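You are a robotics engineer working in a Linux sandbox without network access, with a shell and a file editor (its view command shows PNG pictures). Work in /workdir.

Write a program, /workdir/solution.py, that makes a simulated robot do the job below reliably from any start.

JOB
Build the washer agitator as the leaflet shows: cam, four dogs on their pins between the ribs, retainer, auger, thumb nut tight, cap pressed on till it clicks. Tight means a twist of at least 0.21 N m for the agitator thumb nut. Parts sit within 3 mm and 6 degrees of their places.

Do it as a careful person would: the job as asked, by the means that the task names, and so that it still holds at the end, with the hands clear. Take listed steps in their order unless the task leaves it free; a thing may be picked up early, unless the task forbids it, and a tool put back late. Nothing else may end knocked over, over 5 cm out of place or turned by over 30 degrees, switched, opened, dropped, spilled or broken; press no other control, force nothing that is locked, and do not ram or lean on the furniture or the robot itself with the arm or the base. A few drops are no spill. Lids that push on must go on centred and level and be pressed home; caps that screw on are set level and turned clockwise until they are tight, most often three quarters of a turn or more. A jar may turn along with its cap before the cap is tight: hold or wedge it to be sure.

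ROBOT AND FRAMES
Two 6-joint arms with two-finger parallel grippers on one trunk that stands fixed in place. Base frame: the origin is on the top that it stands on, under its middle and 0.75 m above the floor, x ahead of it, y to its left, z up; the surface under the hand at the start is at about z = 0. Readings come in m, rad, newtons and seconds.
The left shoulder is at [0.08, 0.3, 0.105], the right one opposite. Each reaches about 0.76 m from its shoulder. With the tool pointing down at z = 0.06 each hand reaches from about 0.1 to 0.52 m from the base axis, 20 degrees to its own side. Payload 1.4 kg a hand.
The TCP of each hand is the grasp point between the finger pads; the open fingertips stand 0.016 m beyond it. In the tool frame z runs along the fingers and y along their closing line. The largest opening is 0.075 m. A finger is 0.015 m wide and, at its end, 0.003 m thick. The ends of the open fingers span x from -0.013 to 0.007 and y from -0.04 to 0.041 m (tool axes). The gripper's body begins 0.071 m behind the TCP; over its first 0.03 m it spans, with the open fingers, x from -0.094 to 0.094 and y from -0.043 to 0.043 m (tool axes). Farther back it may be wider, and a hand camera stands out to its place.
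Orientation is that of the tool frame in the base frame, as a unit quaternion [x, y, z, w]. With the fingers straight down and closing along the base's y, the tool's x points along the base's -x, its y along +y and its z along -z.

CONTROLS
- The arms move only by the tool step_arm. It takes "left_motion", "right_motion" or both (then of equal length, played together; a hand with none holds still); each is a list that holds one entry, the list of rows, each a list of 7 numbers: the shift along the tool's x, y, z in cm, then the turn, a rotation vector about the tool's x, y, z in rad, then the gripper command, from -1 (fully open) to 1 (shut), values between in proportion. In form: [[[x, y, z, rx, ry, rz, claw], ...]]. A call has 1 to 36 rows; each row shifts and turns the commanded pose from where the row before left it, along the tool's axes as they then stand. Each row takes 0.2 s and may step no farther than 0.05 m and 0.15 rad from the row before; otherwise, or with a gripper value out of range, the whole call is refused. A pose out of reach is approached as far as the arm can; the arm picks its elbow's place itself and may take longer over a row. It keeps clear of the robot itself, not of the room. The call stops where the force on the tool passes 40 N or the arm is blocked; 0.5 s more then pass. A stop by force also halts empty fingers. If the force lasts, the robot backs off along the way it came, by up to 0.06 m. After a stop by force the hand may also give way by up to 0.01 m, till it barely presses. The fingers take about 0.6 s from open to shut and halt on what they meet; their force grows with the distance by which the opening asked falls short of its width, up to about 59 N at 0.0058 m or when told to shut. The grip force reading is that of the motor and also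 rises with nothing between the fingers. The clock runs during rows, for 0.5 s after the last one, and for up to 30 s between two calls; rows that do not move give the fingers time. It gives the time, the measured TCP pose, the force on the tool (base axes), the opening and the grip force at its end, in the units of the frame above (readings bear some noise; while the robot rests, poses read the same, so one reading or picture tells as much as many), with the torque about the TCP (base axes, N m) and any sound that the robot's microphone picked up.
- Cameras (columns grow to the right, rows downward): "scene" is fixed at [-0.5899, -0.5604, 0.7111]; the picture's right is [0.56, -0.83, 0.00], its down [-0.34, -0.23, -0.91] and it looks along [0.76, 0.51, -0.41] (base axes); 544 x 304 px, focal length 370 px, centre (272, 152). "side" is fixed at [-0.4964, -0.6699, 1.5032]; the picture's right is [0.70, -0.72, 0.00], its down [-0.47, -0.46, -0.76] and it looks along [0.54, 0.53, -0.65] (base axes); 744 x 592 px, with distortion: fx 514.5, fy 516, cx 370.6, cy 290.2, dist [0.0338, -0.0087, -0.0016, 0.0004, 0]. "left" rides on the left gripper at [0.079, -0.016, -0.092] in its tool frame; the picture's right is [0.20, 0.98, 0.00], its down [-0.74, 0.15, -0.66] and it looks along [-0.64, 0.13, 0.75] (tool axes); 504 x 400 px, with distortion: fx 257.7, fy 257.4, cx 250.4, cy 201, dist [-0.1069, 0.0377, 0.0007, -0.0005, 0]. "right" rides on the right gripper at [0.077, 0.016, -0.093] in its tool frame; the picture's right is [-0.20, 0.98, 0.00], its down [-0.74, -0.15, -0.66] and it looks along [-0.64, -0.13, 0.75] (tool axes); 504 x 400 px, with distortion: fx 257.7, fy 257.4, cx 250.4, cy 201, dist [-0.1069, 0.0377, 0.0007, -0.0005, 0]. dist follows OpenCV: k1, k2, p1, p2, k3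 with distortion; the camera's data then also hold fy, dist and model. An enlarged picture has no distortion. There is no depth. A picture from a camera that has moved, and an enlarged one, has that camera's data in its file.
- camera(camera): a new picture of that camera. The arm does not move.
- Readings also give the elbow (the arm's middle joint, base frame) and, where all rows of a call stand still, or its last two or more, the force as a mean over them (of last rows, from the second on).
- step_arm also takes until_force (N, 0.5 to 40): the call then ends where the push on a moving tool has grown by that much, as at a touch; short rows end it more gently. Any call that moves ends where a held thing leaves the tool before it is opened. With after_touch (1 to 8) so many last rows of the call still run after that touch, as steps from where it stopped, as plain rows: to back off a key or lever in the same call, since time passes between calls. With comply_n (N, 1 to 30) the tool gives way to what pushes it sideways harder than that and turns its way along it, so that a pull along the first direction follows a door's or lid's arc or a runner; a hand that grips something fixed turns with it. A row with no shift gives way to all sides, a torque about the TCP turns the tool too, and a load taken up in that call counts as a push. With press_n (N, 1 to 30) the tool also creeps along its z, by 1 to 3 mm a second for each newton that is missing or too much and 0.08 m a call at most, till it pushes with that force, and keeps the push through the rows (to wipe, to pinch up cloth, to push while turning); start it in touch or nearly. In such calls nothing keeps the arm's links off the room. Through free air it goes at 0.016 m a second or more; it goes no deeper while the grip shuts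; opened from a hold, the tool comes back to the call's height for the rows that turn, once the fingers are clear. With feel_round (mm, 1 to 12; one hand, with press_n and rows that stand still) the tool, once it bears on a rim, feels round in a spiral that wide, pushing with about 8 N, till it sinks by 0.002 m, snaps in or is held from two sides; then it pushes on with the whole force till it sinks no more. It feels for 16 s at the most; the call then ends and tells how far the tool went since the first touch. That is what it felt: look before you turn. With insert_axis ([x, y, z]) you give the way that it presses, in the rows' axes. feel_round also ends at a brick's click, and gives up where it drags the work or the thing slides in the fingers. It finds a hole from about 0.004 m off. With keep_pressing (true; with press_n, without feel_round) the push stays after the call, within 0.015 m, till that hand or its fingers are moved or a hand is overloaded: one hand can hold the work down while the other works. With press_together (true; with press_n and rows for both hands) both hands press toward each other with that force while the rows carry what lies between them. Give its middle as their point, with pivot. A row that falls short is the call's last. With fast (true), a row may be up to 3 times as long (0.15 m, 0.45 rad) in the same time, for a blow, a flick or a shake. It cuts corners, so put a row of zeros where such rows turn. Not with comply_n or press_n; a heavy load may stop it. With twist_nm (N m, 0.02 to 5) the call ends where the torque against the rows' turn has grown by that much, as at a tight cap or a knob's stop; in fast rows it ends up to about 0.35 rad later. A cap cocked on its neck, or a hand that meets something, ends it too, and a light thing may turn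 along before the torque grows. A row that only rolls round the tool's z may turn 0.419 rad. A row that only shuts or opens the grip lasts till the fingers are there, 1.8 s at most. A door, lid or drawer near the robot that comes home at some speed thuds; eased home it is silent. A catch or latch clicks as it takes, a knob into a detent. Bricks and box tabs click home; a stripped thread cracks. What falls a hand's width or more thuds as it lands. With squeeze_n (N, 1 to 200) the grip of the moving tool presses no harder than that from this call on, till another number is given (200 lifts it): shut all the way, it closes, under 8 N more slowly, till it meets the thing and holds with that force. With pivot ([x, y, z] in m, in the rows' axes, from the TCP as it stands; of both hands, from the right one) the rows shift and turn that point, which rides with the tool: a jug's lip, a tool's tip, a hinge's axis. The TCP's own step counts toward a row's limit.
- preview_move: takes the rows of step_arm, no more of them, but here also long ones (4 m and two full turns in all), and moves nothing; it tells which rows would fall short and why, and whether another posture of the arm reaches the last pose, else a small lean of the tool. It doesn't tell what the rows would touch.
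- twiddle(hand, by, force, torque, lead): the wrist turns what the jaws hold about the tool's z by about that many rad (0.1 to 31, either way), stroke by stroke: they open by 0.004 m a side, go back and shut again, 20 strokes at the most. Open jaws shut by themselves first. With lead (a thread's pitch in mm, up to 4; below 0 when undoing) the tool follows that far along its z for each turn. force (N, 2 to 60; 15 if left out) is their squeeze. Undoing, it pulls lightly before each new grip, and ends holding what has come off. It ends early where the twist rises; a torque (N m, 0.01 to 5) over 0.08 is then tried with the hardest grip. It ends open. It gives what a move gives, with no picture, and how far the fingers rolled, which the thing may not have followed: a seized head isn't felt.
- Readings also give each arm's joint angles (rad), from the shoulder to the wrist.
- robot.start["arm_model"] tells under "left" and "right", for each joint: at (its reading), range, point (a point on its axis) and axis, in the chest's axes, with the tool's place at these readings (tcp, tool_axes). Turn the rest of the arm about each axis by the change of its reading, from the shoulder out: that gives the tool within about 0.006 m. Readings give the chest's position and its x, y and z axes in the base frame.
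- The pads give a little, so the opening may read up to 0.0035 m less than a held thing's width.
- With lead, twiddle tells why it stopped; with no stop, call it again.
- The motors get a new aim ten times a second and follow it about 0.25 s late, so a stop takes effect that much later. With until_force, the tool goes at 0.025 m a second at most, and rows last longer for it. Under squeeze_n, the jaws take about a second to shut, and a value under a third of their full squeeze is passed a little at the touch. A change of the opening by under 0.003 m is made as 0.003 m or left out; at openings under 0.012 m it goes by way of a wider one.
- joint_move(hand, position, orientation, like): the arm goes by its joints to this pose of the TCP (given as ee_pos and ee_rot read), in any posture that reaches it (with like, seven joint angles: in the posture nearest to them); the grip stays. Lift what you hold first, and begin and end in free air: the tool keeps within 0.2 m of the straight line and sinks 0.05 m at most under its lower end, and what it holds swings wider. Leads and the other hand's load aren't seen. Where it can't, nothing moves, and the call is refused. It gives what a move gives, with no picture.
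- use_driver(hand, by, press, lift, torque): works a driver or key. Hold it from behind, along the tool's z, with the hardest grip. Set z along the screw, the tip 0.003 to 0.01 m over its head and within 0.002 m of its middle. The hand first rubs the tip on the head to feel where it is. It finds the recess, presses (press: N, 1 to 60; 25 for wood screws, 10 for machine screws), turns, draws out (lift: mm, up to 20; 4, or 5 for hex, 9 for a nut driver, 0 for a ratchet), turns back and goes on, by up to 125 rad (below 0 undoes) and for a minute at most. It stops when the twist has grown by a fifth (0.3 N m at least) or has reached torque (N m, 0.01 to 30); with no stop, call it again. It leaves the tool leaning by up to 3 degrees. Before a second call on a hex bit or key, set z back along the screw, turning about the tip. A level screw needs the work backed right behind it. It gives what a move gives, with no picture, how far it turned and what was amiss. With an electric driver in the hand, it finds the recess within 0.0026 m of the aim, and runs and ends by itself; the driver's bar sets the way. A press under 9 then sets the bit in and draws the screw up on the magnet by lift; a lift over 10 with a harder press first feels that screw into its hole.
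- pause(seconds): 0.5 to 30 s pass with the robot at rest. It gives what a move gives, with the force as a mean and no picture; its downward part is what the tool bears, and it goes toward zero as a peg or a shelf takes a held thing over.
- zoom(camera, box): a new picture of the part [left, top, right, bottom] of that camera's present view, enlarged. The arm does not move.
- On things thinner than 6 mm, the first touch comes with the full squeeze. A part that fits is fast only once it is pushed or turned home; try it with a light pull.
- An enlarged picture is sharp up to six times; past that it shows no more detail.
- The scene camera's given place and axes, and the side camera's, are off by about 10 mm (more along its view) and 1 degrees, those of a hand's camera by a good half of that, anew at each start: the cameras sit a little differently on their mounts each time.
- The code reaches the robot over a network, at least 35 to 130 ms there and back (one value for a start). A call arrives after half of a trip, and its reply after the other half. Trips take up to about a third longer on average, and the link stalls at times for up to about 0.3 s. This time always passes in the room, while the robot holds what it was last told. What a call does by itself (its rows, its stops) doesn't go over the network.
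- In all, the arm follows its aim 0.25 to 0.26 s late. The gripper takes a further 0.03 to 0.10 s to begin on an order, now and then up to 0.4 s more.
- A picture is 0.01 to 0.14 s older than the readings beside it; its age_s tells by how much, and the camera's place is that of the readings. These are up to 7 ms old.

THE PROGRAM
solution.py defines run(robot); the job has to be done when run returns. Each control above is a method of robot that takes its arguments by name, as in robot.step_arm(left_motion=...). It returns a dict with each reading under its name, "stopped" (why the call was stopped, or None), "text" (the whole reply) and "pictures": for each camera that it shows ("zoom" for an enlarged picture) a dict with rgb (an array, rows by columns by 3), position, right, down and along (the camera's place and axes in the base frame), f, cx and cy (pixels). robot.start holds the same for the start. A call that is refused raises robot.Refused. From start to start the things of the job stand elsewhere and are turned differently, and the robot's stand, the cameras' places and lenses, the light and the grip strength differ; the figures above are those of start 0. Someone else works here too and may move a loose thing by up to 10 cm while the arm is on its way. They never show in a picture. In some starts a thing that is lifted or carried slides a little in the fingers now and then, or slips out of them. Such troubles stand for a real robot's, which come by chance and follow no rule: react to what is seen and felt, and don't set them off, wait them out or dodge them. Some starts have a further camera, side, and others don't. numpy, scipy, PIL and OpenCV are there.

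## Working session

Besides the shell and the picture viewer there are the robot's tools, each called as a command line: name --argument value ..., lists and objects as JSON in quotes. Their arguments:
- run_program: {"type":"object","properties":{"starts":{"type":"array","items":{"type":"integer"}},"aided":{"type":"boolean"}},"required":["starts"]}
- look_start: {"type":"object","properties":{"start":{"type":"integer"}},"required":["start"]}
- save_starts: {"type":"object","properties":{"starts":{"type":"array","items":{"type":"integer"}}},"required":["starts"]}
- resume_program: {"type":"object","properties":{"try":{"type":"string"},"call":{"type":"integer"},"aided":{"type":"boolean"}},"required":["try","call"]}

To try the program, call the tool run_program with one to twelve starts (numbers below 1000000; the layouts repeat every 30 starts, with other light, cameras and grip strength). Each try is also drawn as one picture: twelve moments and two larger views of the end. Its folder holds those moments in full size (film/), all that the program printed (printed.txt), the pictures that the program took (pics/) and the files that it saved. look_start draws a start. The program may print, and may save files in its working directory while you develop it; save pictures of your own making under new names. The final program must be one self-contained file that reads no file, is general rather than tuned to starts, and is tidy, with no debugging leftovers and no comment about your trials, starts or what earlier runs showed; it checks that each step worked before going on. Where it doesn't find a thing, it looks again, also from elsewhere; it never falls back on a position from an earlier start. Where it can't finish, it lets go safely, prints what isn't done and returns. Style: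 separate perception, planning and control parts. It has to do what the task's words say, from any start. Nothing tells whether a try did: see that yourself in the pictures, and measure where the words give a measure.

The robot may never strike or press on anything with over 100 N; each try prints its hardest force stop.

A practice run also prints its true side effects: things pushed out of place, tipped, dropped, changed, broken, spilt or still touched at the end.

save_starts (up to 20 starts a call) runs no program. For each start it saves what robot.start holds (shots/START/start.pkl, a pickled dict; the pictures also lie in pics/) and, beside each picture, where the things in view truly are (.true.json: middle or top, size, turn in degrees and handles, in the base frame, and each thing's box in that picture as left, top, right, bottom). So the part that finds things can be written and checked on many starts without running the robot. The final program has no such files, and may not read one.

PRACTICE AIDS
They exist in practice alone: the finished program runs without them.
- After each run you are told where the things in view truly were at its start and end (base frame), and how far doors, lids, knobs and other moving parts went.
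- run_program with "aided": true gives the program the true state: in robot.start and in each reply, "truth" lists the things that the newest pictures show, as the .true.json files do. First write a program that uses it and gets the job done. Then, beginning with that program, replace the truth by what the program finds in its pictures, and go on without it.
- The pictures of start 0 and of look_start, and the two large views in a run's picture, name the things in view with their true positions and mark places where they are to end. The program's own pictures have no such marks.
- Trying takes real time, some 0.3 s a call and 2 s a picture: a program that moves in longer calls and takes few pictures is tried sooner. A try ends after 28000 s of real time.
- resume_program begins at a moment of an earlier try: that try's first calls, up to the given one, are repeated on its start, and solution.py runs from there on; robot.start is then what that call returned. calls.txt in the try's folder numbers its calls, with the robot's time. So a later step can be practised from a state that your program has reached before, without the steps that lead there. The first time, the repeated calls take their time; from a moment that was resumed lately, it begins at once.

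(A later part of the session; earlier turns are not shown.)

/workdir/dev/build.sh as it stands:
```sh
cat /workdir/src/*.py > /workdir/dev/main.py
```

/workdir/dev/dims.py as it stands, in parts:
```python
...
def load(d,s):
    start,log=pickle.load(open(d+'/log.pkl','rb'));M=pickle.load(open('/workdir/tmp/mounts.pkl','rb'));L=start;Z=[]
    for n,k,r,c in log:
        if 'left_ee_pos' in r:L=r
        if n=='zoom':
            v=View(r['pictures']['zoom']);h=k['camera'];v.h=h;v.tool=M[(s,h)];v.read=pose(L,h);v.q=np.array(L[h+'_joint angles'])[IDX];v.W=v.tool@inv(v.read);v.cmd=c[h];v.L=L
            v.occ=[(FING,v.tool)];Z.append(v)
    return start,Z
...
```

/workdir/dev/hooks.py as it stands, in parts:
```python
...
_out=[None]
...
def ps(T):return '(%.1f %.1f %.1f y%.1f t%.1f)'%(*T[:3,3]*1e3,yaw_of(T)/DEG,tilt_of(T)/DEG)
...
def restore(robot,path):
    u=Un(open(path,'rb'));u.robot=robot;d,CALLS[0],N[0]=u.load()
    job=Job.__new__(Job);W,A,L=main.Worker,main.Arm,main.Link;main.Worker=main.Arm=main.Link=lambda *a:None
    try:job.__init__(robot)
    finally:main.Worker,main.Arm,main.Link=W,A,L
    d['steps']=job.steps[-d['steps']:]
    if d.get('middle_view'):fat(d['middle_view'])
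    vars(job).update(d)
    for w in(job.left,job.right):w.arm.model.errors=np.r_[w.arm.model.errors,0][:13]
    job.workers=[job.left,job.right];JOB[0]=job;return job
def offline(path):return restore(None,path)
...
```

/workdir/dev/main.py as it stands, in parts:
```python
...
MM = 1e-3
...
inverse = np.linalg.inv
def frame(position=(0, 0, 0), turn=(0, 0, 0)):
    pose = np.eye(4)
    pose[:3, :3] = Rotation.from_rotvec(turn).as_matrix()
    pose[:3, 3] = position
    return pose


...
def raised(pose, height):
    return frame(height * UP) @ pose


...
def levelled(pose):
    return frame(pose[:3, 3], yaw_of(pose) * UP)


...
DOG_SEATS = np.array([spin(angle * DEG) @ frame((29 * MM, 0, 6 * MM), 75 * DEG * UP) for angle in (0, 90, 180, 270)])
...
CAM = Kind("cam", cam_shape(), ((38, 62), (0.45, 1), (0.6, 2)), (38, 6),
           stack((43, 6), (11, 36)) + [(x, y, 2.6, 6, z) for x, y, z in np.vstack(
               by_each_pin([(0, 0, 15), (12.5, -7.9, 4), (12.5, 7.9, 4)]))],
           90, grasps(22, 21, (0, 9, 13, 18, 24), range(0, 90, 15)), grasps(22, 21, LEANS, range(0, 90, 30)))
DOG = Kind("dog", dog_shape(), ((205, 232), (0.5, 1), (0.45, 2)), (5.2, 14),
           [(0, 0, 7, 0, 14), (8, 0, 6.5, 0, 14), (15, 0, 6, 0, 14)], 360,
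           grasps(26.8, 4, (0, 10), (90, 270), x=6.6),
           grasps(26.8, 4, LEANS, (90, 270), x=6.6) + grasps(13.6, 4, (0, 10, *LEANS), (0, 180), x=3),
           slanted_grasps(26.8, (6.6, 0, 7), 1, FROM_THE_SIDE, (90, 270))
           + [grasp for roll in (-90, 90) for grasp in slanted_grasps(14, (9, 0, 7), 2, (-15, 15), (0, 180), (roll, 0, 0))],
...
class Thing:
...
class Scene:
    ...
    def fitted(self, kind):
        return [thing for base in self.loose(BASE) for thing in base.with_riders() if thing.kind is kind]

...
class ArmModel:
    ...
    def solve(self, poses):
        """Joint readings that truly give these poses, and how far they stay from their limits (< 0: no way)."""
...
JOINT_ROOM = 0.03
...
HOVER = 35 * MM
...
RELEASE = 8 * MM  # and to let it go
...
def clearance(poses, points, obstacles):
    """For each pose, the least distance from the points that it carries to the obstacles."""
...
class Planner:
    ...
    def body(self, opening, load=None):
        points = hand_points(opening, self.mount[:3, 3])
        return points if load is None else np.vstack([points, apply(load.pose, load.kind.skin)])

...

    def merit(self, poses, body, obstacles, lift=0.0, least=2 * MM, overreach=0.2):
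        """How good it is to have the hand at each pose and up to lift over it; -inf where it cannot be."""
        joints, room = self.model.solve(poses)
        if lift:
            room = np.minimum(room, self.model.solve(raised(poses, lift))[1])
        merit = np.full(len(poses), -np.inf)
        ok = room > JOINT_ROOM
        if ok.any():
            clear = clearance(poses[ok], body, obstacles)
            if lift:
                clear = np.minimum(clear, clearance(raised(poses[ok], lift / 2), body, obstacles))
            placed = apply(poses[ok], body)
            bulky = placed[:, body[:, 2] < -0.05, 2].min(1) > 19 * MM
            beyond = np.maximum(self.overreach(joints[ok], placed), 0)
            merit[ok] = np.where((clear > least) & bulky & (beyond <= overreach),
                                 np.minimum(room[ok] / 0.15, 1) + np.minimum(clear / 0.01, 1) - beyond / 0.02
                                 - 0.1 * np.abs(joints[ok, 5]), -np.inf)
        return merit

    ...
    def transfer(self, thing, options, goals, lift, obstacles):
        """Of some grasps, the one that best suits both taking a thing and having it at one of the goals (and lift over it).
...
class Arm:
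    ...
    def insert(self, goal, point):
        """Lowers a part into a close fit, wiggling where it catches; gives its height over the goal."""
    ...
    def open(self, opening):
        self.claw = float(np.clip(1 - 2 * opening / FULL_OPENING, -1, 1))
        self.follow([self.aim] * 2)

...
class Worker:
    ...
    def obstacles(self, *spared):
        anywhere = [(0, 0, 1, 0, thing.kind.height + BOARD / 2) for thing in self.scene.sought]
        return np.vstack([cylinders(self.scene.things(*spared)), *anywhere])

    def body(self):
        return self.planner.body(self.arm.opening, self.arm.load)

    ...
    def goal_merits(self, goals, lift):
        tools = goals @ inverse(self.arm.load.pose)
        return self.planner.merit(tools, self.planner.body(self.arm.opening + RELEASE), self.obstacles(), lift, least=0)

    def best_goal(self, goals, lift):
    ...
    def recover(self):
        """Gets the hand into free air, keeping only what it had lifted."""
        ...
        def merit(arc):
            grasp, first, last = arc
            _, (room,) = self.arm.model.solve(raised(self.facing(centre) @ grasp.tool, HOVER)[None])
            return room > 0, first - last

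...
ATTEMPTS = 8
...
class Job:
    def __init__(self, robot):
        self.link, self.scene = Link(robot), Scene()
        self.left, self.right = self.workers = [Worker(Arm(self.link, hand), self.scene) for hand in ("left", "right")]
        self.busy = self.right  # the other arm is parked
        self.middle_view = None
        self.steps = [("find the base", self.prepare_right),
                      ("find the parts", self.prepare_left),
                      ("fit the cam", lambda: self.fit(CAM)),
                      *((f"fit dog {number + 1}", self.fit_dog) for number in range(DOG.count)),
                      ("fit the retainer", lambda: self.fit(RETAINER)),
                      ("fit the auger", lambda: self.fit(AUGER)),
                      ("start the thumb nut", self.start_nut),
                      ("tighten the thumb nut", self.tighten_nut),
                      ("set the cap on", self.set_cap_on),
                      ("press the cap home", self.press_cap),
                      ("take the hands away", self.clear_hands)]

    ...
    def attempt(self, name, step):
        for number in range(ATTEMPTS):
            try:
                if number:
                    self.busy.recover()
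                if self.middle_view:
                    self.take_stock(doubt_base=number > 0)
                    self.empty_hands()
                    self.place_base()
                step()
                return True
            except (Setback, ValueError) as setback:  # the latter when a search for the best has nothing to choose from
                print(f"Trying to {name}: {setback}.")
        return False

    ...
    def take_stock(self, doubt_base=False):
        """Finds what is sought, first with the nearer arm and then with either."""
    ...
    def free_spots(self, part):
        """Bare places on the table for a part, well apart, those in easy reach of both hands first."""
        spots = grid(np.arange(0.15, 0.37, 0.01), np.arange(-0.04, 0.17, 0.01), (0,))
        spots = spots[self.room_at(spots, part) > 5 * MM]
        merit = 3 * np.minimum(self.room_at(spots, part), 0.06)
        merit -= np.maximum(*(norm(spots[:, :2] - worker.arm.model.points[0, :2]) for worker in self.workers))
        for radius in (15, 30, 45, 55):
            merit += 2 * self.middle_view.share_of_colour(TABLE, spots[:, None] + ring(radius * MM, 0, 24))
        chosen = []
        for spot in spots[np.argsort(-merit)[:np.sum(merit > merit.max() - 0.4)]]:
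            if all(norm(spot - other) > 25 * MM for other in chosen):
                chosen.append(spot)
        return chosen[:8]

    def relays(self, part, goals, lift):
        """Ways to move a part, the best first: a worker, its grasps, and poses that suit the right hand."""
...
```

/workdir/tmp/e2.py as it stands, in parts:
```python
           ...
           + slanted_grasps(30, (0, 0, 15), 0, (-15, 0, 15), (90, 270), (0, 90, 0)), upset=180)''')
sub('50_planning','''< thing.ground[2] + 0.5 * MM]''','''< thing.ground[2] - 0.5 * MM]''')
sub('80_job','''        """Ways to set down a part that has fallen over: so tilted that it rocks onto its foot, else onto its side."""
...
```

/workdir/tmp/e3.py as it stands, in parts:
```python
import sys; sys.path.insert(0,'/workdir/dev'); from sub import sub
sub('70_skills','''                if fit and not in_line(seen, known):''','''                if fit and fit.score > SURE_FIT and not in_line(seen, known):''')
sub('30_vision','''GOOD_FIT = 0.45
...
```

```bash
cd /workdir; awk '/== c.* start the thumb nut/{f=1} f' runs/031_start43/log.txt | head -32 | cut -c1-150 | tail -24;  grep -E "^c(53|54|55|56)[0-9] " runs/031_start43/truth.txt | sed -E 's/(base|dog retainer|cap)[^;]*;?//g; s/ t0//g; s/ +/ /g' | cut -c1-260; cat > tmp/d1.py <<'EOF'
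import sys; sys.path.insert(0,'/workdir/dev')
from hooks import *
import hooks
hooks._out[0]=open('/dev/null','w')
j=offline('runs/031_start44/state_r152.pkl')
w=j.left;load=w.arm.load
part=Thing(DOG,frame((.3167,.2172,.0103)));j.scene.standing.append(part);w.arm.load=None
cam,=j.scene.fitted(CAM);goals=levelled(cam.pose)@DOG_SEATS
for n,(wk,o,P) in enumerate(j.relays(part,goals,.03)):
    m,g,turn=wk.planner.transfer(part,o,P,HOVER,wk.obstacles(part))
    if wk is w:
        print(n,len(P),ps(P[0]),'%.2f'%m)
        if g:
            T=P@g.tool;print('   room',np.minimum(w.arm.model.solve(T)[1],w.arm.model.solve(raised(T,HOVER))[1])*100,'clear',clearance(T,w.planner.body(g.width+RELEASE),w.obstacles(part))*1e3)
    if n>8:break
EOF
python3 tmp/d1.py
```

```text
  #119 c547 sight auger 0.81 (223.0 -83.7 58.1 y-97.8 t0.3) d [ 2.5 -0.  -0.3] [ 0.2  0.1 -0.9] 0.3s
  #120 c549 sight_load thumb nut 0.82 (0.3 0.0 21.1 y-179.9 t161.5) d [ 0. -0. -0.] [-0. -0.  0.] 0.3s
  #121 c550 sight auger 0.77 (222.5 -83.8 58.6 y-98.7 t0.2) d [-0.5 -0.   0.5] [ 0.2  0.1 -1. ] 0.4s
   c551-556 settle [0.3 0.5 0.2 1.8 1.4 0.9] lag [-2.6 -0.5 -2.8]
   c557-561 lower [ 0.6  0.6 -1.6 -8.9 -2.2  7.1] lag [-3.6 -0.9  5. ] F [0.5 1.4 6. ]
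   c562-562 swing -95 False (217.5 -81.7 169.7 y158.1 t160.0) F [-0.5  0.9  4.7] T [-90.  22.   9.] op 27.0
   c543-564 start_thread (217.6 -81.3 170.2 y158.5 t160.2) [ -1.4  -3.6 -10. ]
== c567 tighten the thumb nut t=734 cpu=99 wall=06:41:56 rss=184
  #122 c570 sight thumb nut 0.70 (221.3 -83.4 149.6 y71.2 t0.3) d [-0.8  1.2 -0.7] [-0.1  0.3  0.1] 0.3s
  #123 c575 sight thumb nut 0.78 (221.8 -85.1 149.5 y71.4 t0.8) d [ 0.6 -1.7 -0.1] [0.7 0.3 0.1] 0.3s
   c576-575 settle [-0.2 -0.2 -0.  -1.2 15.7  3.9] lag [ 0.3 -2.3 -0. ]
   c576-576 shut 26.6 mm 50 N
   c577-577 swing -150 False (220.4 -82.3 170.6 y159.2 t166.1) F [0.6 2.  3. ] T [-53.   7.   2.] op 26.6
  #124 c581 sight thumb nut 0.84 (222.2 -85.8 149.0 y71.2 t0.7) d [ 0.4 -0.7 -0.5] [ 0.7  0.2 -0.2] 0.3s
   c582-583 settle [ 0.4 -0.4  0.2 -2.1  4.8  2.9] lag [-0.3 -0.6 -1.1]
   c584-584 shut 27.0 mm 50 N
   c585-585 swing -150 False (219.9 -83.3 169.8 y158.7 t166.1) F [-0.5 -1.4  0.3] T [-63.  17.   8.] op 27.1
  #125 c589 sight thumb nut 0.83 (221.8 -85.0 148.6 y71.8 t0.7) d [-0.4  0.8 -0.4] [0.7 0.2 0.7] 0.3s
   c590-591 settle [-0.2 -0.1  0.1  6.6 -3.8  1.8] lag [-1.  -1.3 -0.4]
   c592-592 shut 26.8 mm 50 N
   c593-593 swing -150 False (220.4 -83.0 169.4 y158.7 t165.6) F [0.4 3.4 1.2] T [-64.  17.   3.] op 26.8
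  #126 c597 sight thumb nut 0.83 (221.4 -84.8 148.2 y69.2 t0.6) d [-0.4  0.1 -0.4] [ 0.6  0.2 -2.6] 0.3s
   c598-599 settle [ -0.   -0.2   0.2  -0.2 -11.6  -0.4] lag [-0.3 -1.6 -0.4]
   c600-600 shut 26.8 mm 50 N
c530 cam [222 -85 90] y-99.0; dog [254 -83 85] y65.0; dog [ 223 -116 85] y-24.0; dog [222 -53 85] y155.0; dog [192 -86 85] y-115.0; auger [223 -84 100] y-99.0; thumb nut [ 264 -461 16] y-88.0; 
c531 cam [222 -85 90] y-99.0; dog [254 -83 85] y65.0; dog [ 223 -116 85] y-24.0; dog [222 -53 85] y155.0; dog [192 -86 85] y-115.0; auger [223 -84 100] y-99.0; thumb nut [ 264 -461 16] y-88.0; 
c532 cam [222 -85 90] y-99.0; dog [254 -83 85] y65.0; dog [ 223 -116 85] y-24.0; dog [222 -53 85] y155.0; dog [192 -86 85] y-115.0; auger [223 -84 100] y-99.0; thumb nut [ 264 -461 16] y-88.0; 
c533 cam [222 -85 90] y-99.0; dog [254 -83 85] y65.0; dog [ 223 -116 85] y-24.0; dog [222 -53 85] y155.0; dog [192 -86 85] y-115.0; auger [223 -84 100] y-99.0; thumb nut [ 264 -461 16] y-88.0; 
c534 cam [222 -85 90] y-99.0; dog [254 -83 85] y65.0; dog [ 223 -116 85] y-24.0; dog [222 -53 85] y155.0; dog [192 -86 85] y-115.0; auger [223 -84 100] y-99.0; thumb nut [ 264 -461 16] y-88.0; 
c535 cam [222 -85 90] y-99.0; dog [254 -83 85] y65.0; dog [ 223 -116 85] y-24.0; dog [222 -53 85] y155.0; dog [192 -86 85] y-115.0; auger [223 -84 100] y-99.0; thumb nut [ 264 -461 16] y-88.0; 
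c536 cam [222 -85 90] y-99.0; dog [254 -83 85] y65.0; dog [ 223 -116 85] y-24.0; dog [222 -53 85] y155.0; dog [192 -86 85] y-115.0; auger [223 -84 100] y-99.0; thumb nut [ 264 -461 16] y-88.0; 
c537 cam [222 -85 90] y-99.0; dog [254 -83 85] y65.0; dog [ 223 -116 85] y-24.0; dog [222 -53 85] y155.0; dog [192 -86 85] y-115.0; auger [223 -84 100] y-99.0; thumb nut [ 264 -461 16] y-88.0; 
c538 cam [222 -85 90] y-99.0; dog [254 -83 85] y65.0; dog [ 223 -116 85] y-24.0; dog [222 -53 85] y155.0; dog [192 -86 85] y-115.0; auger [223 -84 100] y-99.0; thumb nut [ 264 -461 16] y-88.0; 
c539 cam [222 -85 90] y-99.0; dog [254 -83 85] y65.0; dog [ 223 -116 85] y-24.0; dog [222 -53 85] y155.0; dog [192 -86 85] y-115.0; auger [223 -84 100] y-99.0; thumb nut [ 264 -461 16] y-88.0; 
c540 cam [222 -85 90] y-99.0; dog [254 -83 85] y65.0; dog [ 223 -116 85] y-24.0; dog [222 -53 85] y155.0; dog [192 -86 85] y-115.0; auger [223 -84 100] y-99.0; thumb nut [ 264 -460 16] y-88.0; 
c541 cam [222 -85 90] y-99.0; dog [254 -83 85] y65.0; dog [ 223 -116 85] y-24.0; dog [222 -53 85] y155.0; dog [192 -86 85] y-115.0; auger [223 -84 100] y-99.0; thumb nut [ 262 -459 45] y-88.0 t1; 
c542 cam [222 -85 90] y-99.0; dog [254 -83 85] y65.0; dog [ 223 -116 85] y-24.0; dog [222 -53 85] y155.0; dog [192 -86 85] y-115.0; auger [223 -84 100] y-99.0; thumb nut [ 262 -459 45] y-88.0 t1; 
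c543 cam [222 -85 90] y-99.0; dog [254 -83 85] y65.0; dog [ 223 -116 85] y-24.0; dog [222 -53 85] y155.0; dog [192 -86 85] y-115.0; auger [223 -84 100] y-99.0; thumb nut [ 262 -459 46] y-88.0 t1; 
c544 cam [222 -85 90] y-99.0; dog [254 -83 85] y65.0; dog [ 223 -116 85] y-24.0; dog [222 -53 85] y155.0; dog [192 -86 85] y-115.0; auger [223 -84 100] y-99.0; thumb nut [219 -85 176] y-81.0; 
c545 cam [222 -85 90] y-99.0; dog [254 -83 85] y65.0; dog [ 223 -116 85] y-24.0; dog [222 -53 85] y155.0; dog [192 -86 85] y-115.0; auger [223 -84 100] y-99.0; thumb nut [219 -85 176] y-81.0; 
c546 cam [222 -85 90] y-99.0; dog [254 -83 85] y65.0; dog [ 223 -116 85] y-24.0; dog [222 -53 85] y155.0; dog [192 -86 85] y-115.0; auger [223 -84 100] y-99.0; thumb nut [221 -83 174] y-81.0; 
c547 cam [222 -85 90] y-99.0; dog [254 -83 85] y65.0; dog [ 223 -116 85] y-24.0; dog [222 -53 85] y155.0; dog [192 -86 85] y-115.0; auger [223 -84 100] y-99.0; thumb nut [221 -83 174] y-81.0; 
c548 cam [222 -85 90] y-99.0; dog [254 -83 85] y65.0; dog [ 223 -116 85] y-24.0; dog [222 -53 85] y155.0; dog [192 -86 85] y-115.0; auger [223 -84 100] y-99.0; thumb nut [222 -83 163] y-82.0; 
c549 cam [222 -85 90] y-99.0; dog [254 -83 85] y65.0; dog [ 223 -116 85] y-24.0; dog [222 -53 85] y155.0; dog [192 -86 85] y-115.0; auger [223 -84 100] y-99.0; thumb nut [222 -83 163] y-82.0; 
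c550 cam [222 -85 90] y-99.0; dog [254 -83 85] y65.0; dog [ 223 -116 85] y-24.0; dog [222 -53 85] y155.0; dog [192 -86 85] y-115.0; auger [223 -84 100] y-99.0; thumb nut [222 -83 163] y-82.0; 
c551 cam [222 -85 90] y-99.0; dog [254 -83 85] y65.0; dog [ 223 -116 85] y-24.0; dog [222 -53 85] y155.0; dog [192 -86 85] y-115.0; auger [223 -84 100] y-99.0; thumb nut [222 -83 162] y-82.0; 
c552 cam [222 -85 90] y-99.0; dog [254 -83 85] y65.0; dog [ 223 -116 85] y-24.0; dog [222 -53 85] y155.0; dog [192 -86 85] y-115.0; auger [223 -84 100] y-99.0; thumb nut [222 -84 160] y-83.0 t1; 
c553 cam [222 -85 90] y-99.0; dog [254 -83 85] y65.0; dog [ 223 -116 85] y-24.0; dog [222 -53 85] y155.0; dog [192 -86 85] y-115.0; auger [223 -84 100] y-99.0; thumb nut [222 -84 160] y-83.0 t1; 
c554 cam [222 -85 90] y-99.0; dog [254 -83 85] y65.0; dog [ 223 -116 85] y-24.0; dog [222 -53 85] y155.0; dog [192 -86 85] y-115.0; auger [223 -84 100] y-99.0; thumb nut [223 -85 162] y-83.0; 
c555 cam [222 -85 90] y-99.0; dog [254 -83 85] y65.0; dog [ 223 -116 85] y-24.0; dog [222 -53 85] y155.0; dog [192 -86 85] y-115.0; auger [223 -84 100] y-99.0; thumb nut [223 -85 162] y-83.0; 
c556 cam [222 -85 90] y-99.0; dog [254 -83 85] y65.0; dog [ 223 -116 85] y-24.0; dog [222 -53 85] y155.0; dog [192 -86 85] y-115.0; auger [223 -84 100] y-99.0; thumb nut [223 -85 162] y-83.0; 
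c557 cam [222 -85 90] y-99.0; dog [254 -83 85] y65.0; dog [ 223 -116 85] y-24.0; dog [222 -53 85] y155.0; dog [192 -86 85] y-115.0; auger [223 -84 100] y-99.0; thumb nut [223 -84 162] y-83.0; 
c558 cam [222 -85 90] y-99.0; dog [254 -83 85] y65.0; dog [ 223 -116 85] y-24.0; dog [222 -53 85] y155.0; dog [192 -86 85] y-115.0; auger [223 -84 100] y-99.0; thumb nut [224 -83 160] y-83.0; 
c559 cam [223 -84 90] y-99.0; dog [255 -83 85] y64.0; dog [ 224 -116 85] y-24.0; dog [222 -52 85] y154.0; dog [192 -85 85] y-109.0; auger [222 -84 100] y-97.0; thumb nut [222 -84 157] y-85.0; 
c560 cam [223 -84 90] y-99.0; dog [255 -83 85] y64.0; dog [ 224 -116 85] y-24.0; dog [222 -52 85] y154.0; dog [192 -85 85] y-109.0; auger [222 -84 100] y-97.0; thumb nut [222 -84 157] y-85.0; 
c561 cam [223 -84 90] y-99.0; dog [255 -83 85] y64.0; dog [ 224 -116 85] y-24.0; dog [222 -52 85] y154.0; dog [192 -85 85] y-109.0; auger [222 -84 100] y-97.0; thumb nut [222 -84 157] y-85.0; 
c562 cam [222 -84 90] y-99.0; dog [254 -83 85] y64.0; dog [ 224 -116 85] y-25.0; dog [222 -53 85] y154.0; dog [192 -86 85] y-109.0; auger [222 -85 100] y-97.0; thumb nut [222 -85 157] y-178.0; 
c563 cam [222 -84 90] y-99.0; dog [255 -83 85] y64.0; dog [ 224 -116 85] y-25.0; dog [222 -53 85] y154.0; dog [192 -85 85] y-109.0; auger [222 -85 100] y-97.0; thumb nut [222 -85 157] y-177.0; 
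c564 cam [223 -84 90] y-99.0; dog [255 -83 85] y64.0; dog [ 225 -115 85] y-25.0; dog [222 -52 85] y154.0; dog [192 -85 85] y-109.0; auger [222 -84 100] y-97.0; thumb nut [222 -84 157] y-177.0; 
c565 cam [223 -84 90] y-99.0; dog [255 -83 85] y64.0; dog [ 224 -116 85] y-25.0; dog [222 -52 85] y154.0; dog [192 -85 85] y-109.0; auger [222 -84 100] y-97.0; thumb nut [222 -84 157] y-178.0; 
c566 cam [223 -84 90] y-99.0; dog [255 -83 85] y64.0; dog [ 224 -116 85] y-25.0; dog [222 -52 85] y154.0; dog [192 -85 85] y-109.0; auger [222 -84 100] y-97.0; thumb nut [222 -84 157] y-177.0; 
c567 cam [223 -84 90] y-99.0; dog [255 -83 85] y64.0; dog [ 224 -116 85] y-25.0; dog [222 -52 85] y154.0; dog [192 -85 85] y-109.0; auger [222 -84 100] y-97.0; thumb nut [222 -84 157] y-177.0; 
c568 cam [223 -84 90] y-99.0; dog [255 -83 85] y64.0; dog [ 224 -116 85] y-25.0; dog [222 -52 85] y154.0; dog [192 -85 85] y-109.0; auger [222 -84 100] y-97.0; thumb nut [222 -84 157] y-177.0; 
c569 cam [223 -84 90] y-99.0; dog [255 -83 85] y64.0; dog [ 224 -116 85] y-25.0; dog [222 -52 85] y154.0; dog [192 -85 85] y-109.0; auger [222 -84 100] y-97.0; thumb nut [222 -84 157] y-177.0; 
0 15 (180.0 90.0 0.0 y60.0 t0.0) 2.74
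   room [  3.1  -0.1  -3.9  -8.  -12.3 -16.4 -20.1 -24.3 -55.7 -87.8 -96.3 -64.5 -33.9 -17.8 -13.8] clear [29.8 37.2 38.2 28.9 28.5 39.7 44.8 33.6 27.3 30.1 36.5 49.3 42.4 37.2 35. ]
2 13 (210.0 100.0 0.0 y45.0 t0.0) 3.18
   room [   9.     7.1    4.3    0.7   -3.3   -7.7  -40.3  -72.  -104.1  -80.4  -49.3  -19.6  -13.4] clear [35.5 37.7 48.4 53.3 47.9 39.2 31.2 38.4 43.4 48.3 46.4 43.5 43.6]
4 12 (240.0 90.0 0.0 y45.0 t0.0) 3.58
   room [ 20.5  18.8  16.   12.3   8.  -33.2 -64.  -95.4 -89.7 -58.9 -29.1  -5.1] clear [31.8 40.6 46.5 46.4 47.9 31.2 43.7 48.  42.1 37.6 37.2 37.2]
6 14 (160.0 70.0 0.0 y60.0 t0.0) 2.92
   room [   5.9    2.3   -1.8   -6.1  -10.5  -14.6  -18.   -37.9  -69.4 -101.4  -83.2  -52.1  -22.2  -12.6] clear [20.1 25.7  9.9  1.   4.8 17.8 38.1 29.2 24.8 21.6 24.5 34.1 31.5 13. ]
8 8 (280.0 80.0 0.0 y45.0 t0.0) 3.59
   room [  36.7   35.1   32.3  -55.   -85.6 -100.1  -69.7  -40. ] clear [38.2 48.7 49.  51.2 45.6 40.6 39.3 37.3]
```

```bash
cd /workdir; cat > tmp/e4.py <<'EOF'
import sys; sys.path.insert(0,'/workdir/dev'); from sub import sub
sub('50_planning','''least=2 * MM, overreach=0.2):''','''least=2 * MM, least_room=JOINT_ROOM, overreach=0.2):''')
sub('50_planning','''        ok = room > JOINT_ROOM
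''','''        ok = room > least_room
''')
sub('70_skills','''        tools = goals @ inverse(self.arm.load.pose)
        return self.planner.merit(tools, self.planner.body(self.arm.opening + RELEASE), self.obstacles(), lift, least=0)
''','''        """How well poses for the load suit the hand. The margins of the plan may be used up by now."""
        tools, body = goals @ inverse(self.arm.load.pose), self.planner.body(self.arm.opening + RELEASE)
        return self.planner.merit(tools, body, self.obstacles(), lift, least=-1 * MM, least_room=0)
''')
sub('80_job','''        self.middle_view = None
''','''        self.middle_view = None
        self.setbacks = 0  # in the present step
''')
sub('80_job','''        for number in range(ATTEMPTS):
            try:
                if number:
                    self.busy.recover()
                if self.middle_view:
                    self.take_stock(doubt_base=number > 0)''','''        for self.setbacks in range(ATTEMPTS):
            try:
                if self.setbacks:
                    self.busy.recover()
                if self.middle_view:
                    self.take_stock(doubt_base=self.setbacks > 0)''')
sub('80_job','''        """Bare places on the table for a part, well apart, those in easy reach of both hands first."""''',
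'''        """Bare places for a part, well apart: those in easy reach of both hands first, others after setbacks."""''')
sub('80_job','''        return chosen[:8]
''','''        return list(np.roll(chosen[:8], -(self.setbacks // 2), 0))
''')
sub('dev/hooks.py','''    vars(job).update(d)
''','''    vars(job).update(d);job.setbacks=0
''')
EOF
python3 tmp/e4.py; sh dev/build.sh; cat dev/mc.py | head -70
```

```text
"""offline feasibility of the plans over the layouts, with things moved"""
import sys;sys.path.insert(0,'/workdir/dev')
import main;from main import *
import hooks,layouts,time
rng=np.random.default_rng(int(sys.argv[2]) if len(sys.argv)>2 else 0)
NAMES={'agitator base':BASE,'agitator cam':CAM,'agitator dog':DOG,'dog retainer':RETAINER,'agitator auger':AUGER,'agitator thumb nut':NUT,'agitator cap':CAP}
class Bare:
    def __init__(s,T):s.R=[t for t in T if 'board' in t['name'] or 'leaflet' in t['name']];s.base=[t for t in T if t['name']=='agitator base'][0]['centre'][:2]
    def share_of_colour(s,c,P):
        ok=norm(P[...,:2]-s.base)>.1
        for t in s.R:
            q=(P-t['centre'])@spin(t['yaw']*DEG)[:3,:3];ok&=~((abs(q[...,0])<t['size'][0]/2)&(abs(q[...,1])<t['size'][1]/2))
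        return ok.mean(1)
def place(job,thing):
    """a mover's displacement that keeps clear of other things"""
    for _ in range(200):
        d=rng.uniform(.04,.1)*ring(1,0,360)[rng.integers(360)];p=thing.pose[:3,3]+d
        R=norm(thing.kind.skin[:,:2]).max()
        others=[t for t in job.scene.things() if t not in thing.with_riders()]
        c=clearance(np.array([frame(p)]),np.array([.01*UP]),cylinders(others))[0]
        b=job.middle_view.base;job.middle_view.base=(9,9);sh=job.middle_view.share_of_colour(0,p[None,None]+ring(R,0,16))[0];job.middle_view.base=b
        if (c>R+.005 or c>=.0999 and R>.09) and (sh==1 or sh==0 and thing.kind is not BASE) and .13<p[0]<.45:
            p[2]=0 if sh==1 else BOARD;thing.move_to(frame(p,(yaw_of(thing.pose)+rng.uniform(-.4,.4))*UP));return
def fake(job,events):
    def take(w,thing,options,goals,lift):
        if job.pending and job.pending[0] is thing.kind and (job.pending[1] or w is job.right):
            job.pending=None;place(job,thing);events.append('moved %s %s'%(thing.kind.name,hooks.ps(thing.pose)));raise Setback('moved')
        m,g,turn=w.planner.transfer(thing,options,goals,lift,w.obstacles(thing))
        if g is None:raise Setback('no grasp '+thing.kind.name+hooks.ps(thing.pose))
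        if options is not thing.kind.grasps:events.append('spare %s %s w%.0f p%.0f'%(w.arm.hand[0],thing.kind.name,g.width*1e3,180-tilt_of(g.tool)/DEG))
        job.scene.standing.remove(thing);w.arm.load=Thing(thing.kind,inverse(g.tool));w.arm.link.readings[w.arm.hand+'_opening']=g.width
    def put_down(w,goals):
        t=Thing(w.arm.load.kind,goals[w.best_goal(goals,HOVER)]);w.arm.load=None;job.scene.standing.append(t);return t
    def thread_on(w,guide,seats,fitting):
        seat=seats[w.best_goal(levelled(guide.pose)@seats,fitting.clear)];w.put=levelled(guide.pose)@seat;return seat
    def release(w):
        t=Thing(w.arm.load.kind,w.put);w.arm.load=None;job.scene.standing.append(t);return t
    def turn_cam(w,cam,angle):
        g,a,b=w.widest_arc(cam.pose[:3,3],HUB_GRASPS)
        if a-b<abs(angle):events.append('camarc %.0f'%((a-b)/DEG))
        cam.move_to(cam.pose@spin(np.clip(angle,b-a,a-b)));events.append('turn')
    def screw(w,nut):
        g,a,b=w.widest_arc(nut.pose[:3,3],NUT.grasps)
        if a-b<120*DEG:events.append('nutarc %.0f p%.0f'%((a-b)/DEG,180-tilt_of(g.tool)/DEG))
    def start_thread(w,a,seats):thread_on(w,a,seats,FITTINGS[NUT]);return release(w)
    W=main.Worker
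    W.take,W.put_down,W.thread_on,W.release,W.turn_cam,W.start_thread=take,put_down,thread_on,release,turn_cam,start_thread
    W.screw_home=screw
    def shift(w,base,step):base.move_to(frame(step)@base.pose);events.append('shift %s'%(step*1e3))
    W.shift_base=shift
    W.let_go=W.check_seat=W.park=W.press_home=lambda *a:None
def trial(s,mode):
    job=hooks.offline('/workdir/runs/026_start2/state_c53.pkl');T=layouts.truth(s);job.scene.standing[:]=[];job.middle_view=Bare(T)
    for w in job.workers:w.arm.model.errors=rng.normal(size=13)*ArmModel.DOUBT*.7
    for t in T:
        k=NAMES.get(t['name'])
        if k:
            p=frame((*t['centre'][:2],t['foot_top_z'][0]),t['yaw']*DEG*UP)
            job.scene.standing.append(Thing(k,p@frame((-.0066,0,0)) if k is DOG else p))
    ev=[];job.pending=None
    if mode=='base':b,=job.scene.loose(BASE);place(job,b);job.middle_view.base=b.pose[:2,3];ev.append('base '+hooks.ps(b.pose))
    elif mode=='part':job.pending=([CAM,DOG,DOG,RETAINER,AUGER,NUT,CAP][rng.integers(7)],rng.integers(2))
    fake(job,ev)
    for name,step in job.steps:
        if 'dog' in name and not job.scene.loose(DOG):continue
        for n in range(2):
            try:job.place_base();step();break
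            except Setback as e:
                if str(e)!='moved':return ev+['FAIL %s: %s'%(name,e)]
    return ev
```

```bash
cd /workdir; cp dev/main.py solution.py; awk 'length>120{print FILENAME": "FNR": "length}' src/*.py
```

```text
src/20_shapes.py: 106: 121
src/20_shapes.py: 138: 125
src/25_kinds.py: 55: 121
src/25_kinds.py: 81: 124
src/50_planning.py: 127: 123
src/50_planning.py: 148: 124
src/70_skills.py: 105: 126
src/70_skills.py: 123: 128
src/70_skills.py: 138: 122
src/70_skills.py: 306: 126
src/70_skills.py: 351: 121
src/80_job.py: 138: 121
```

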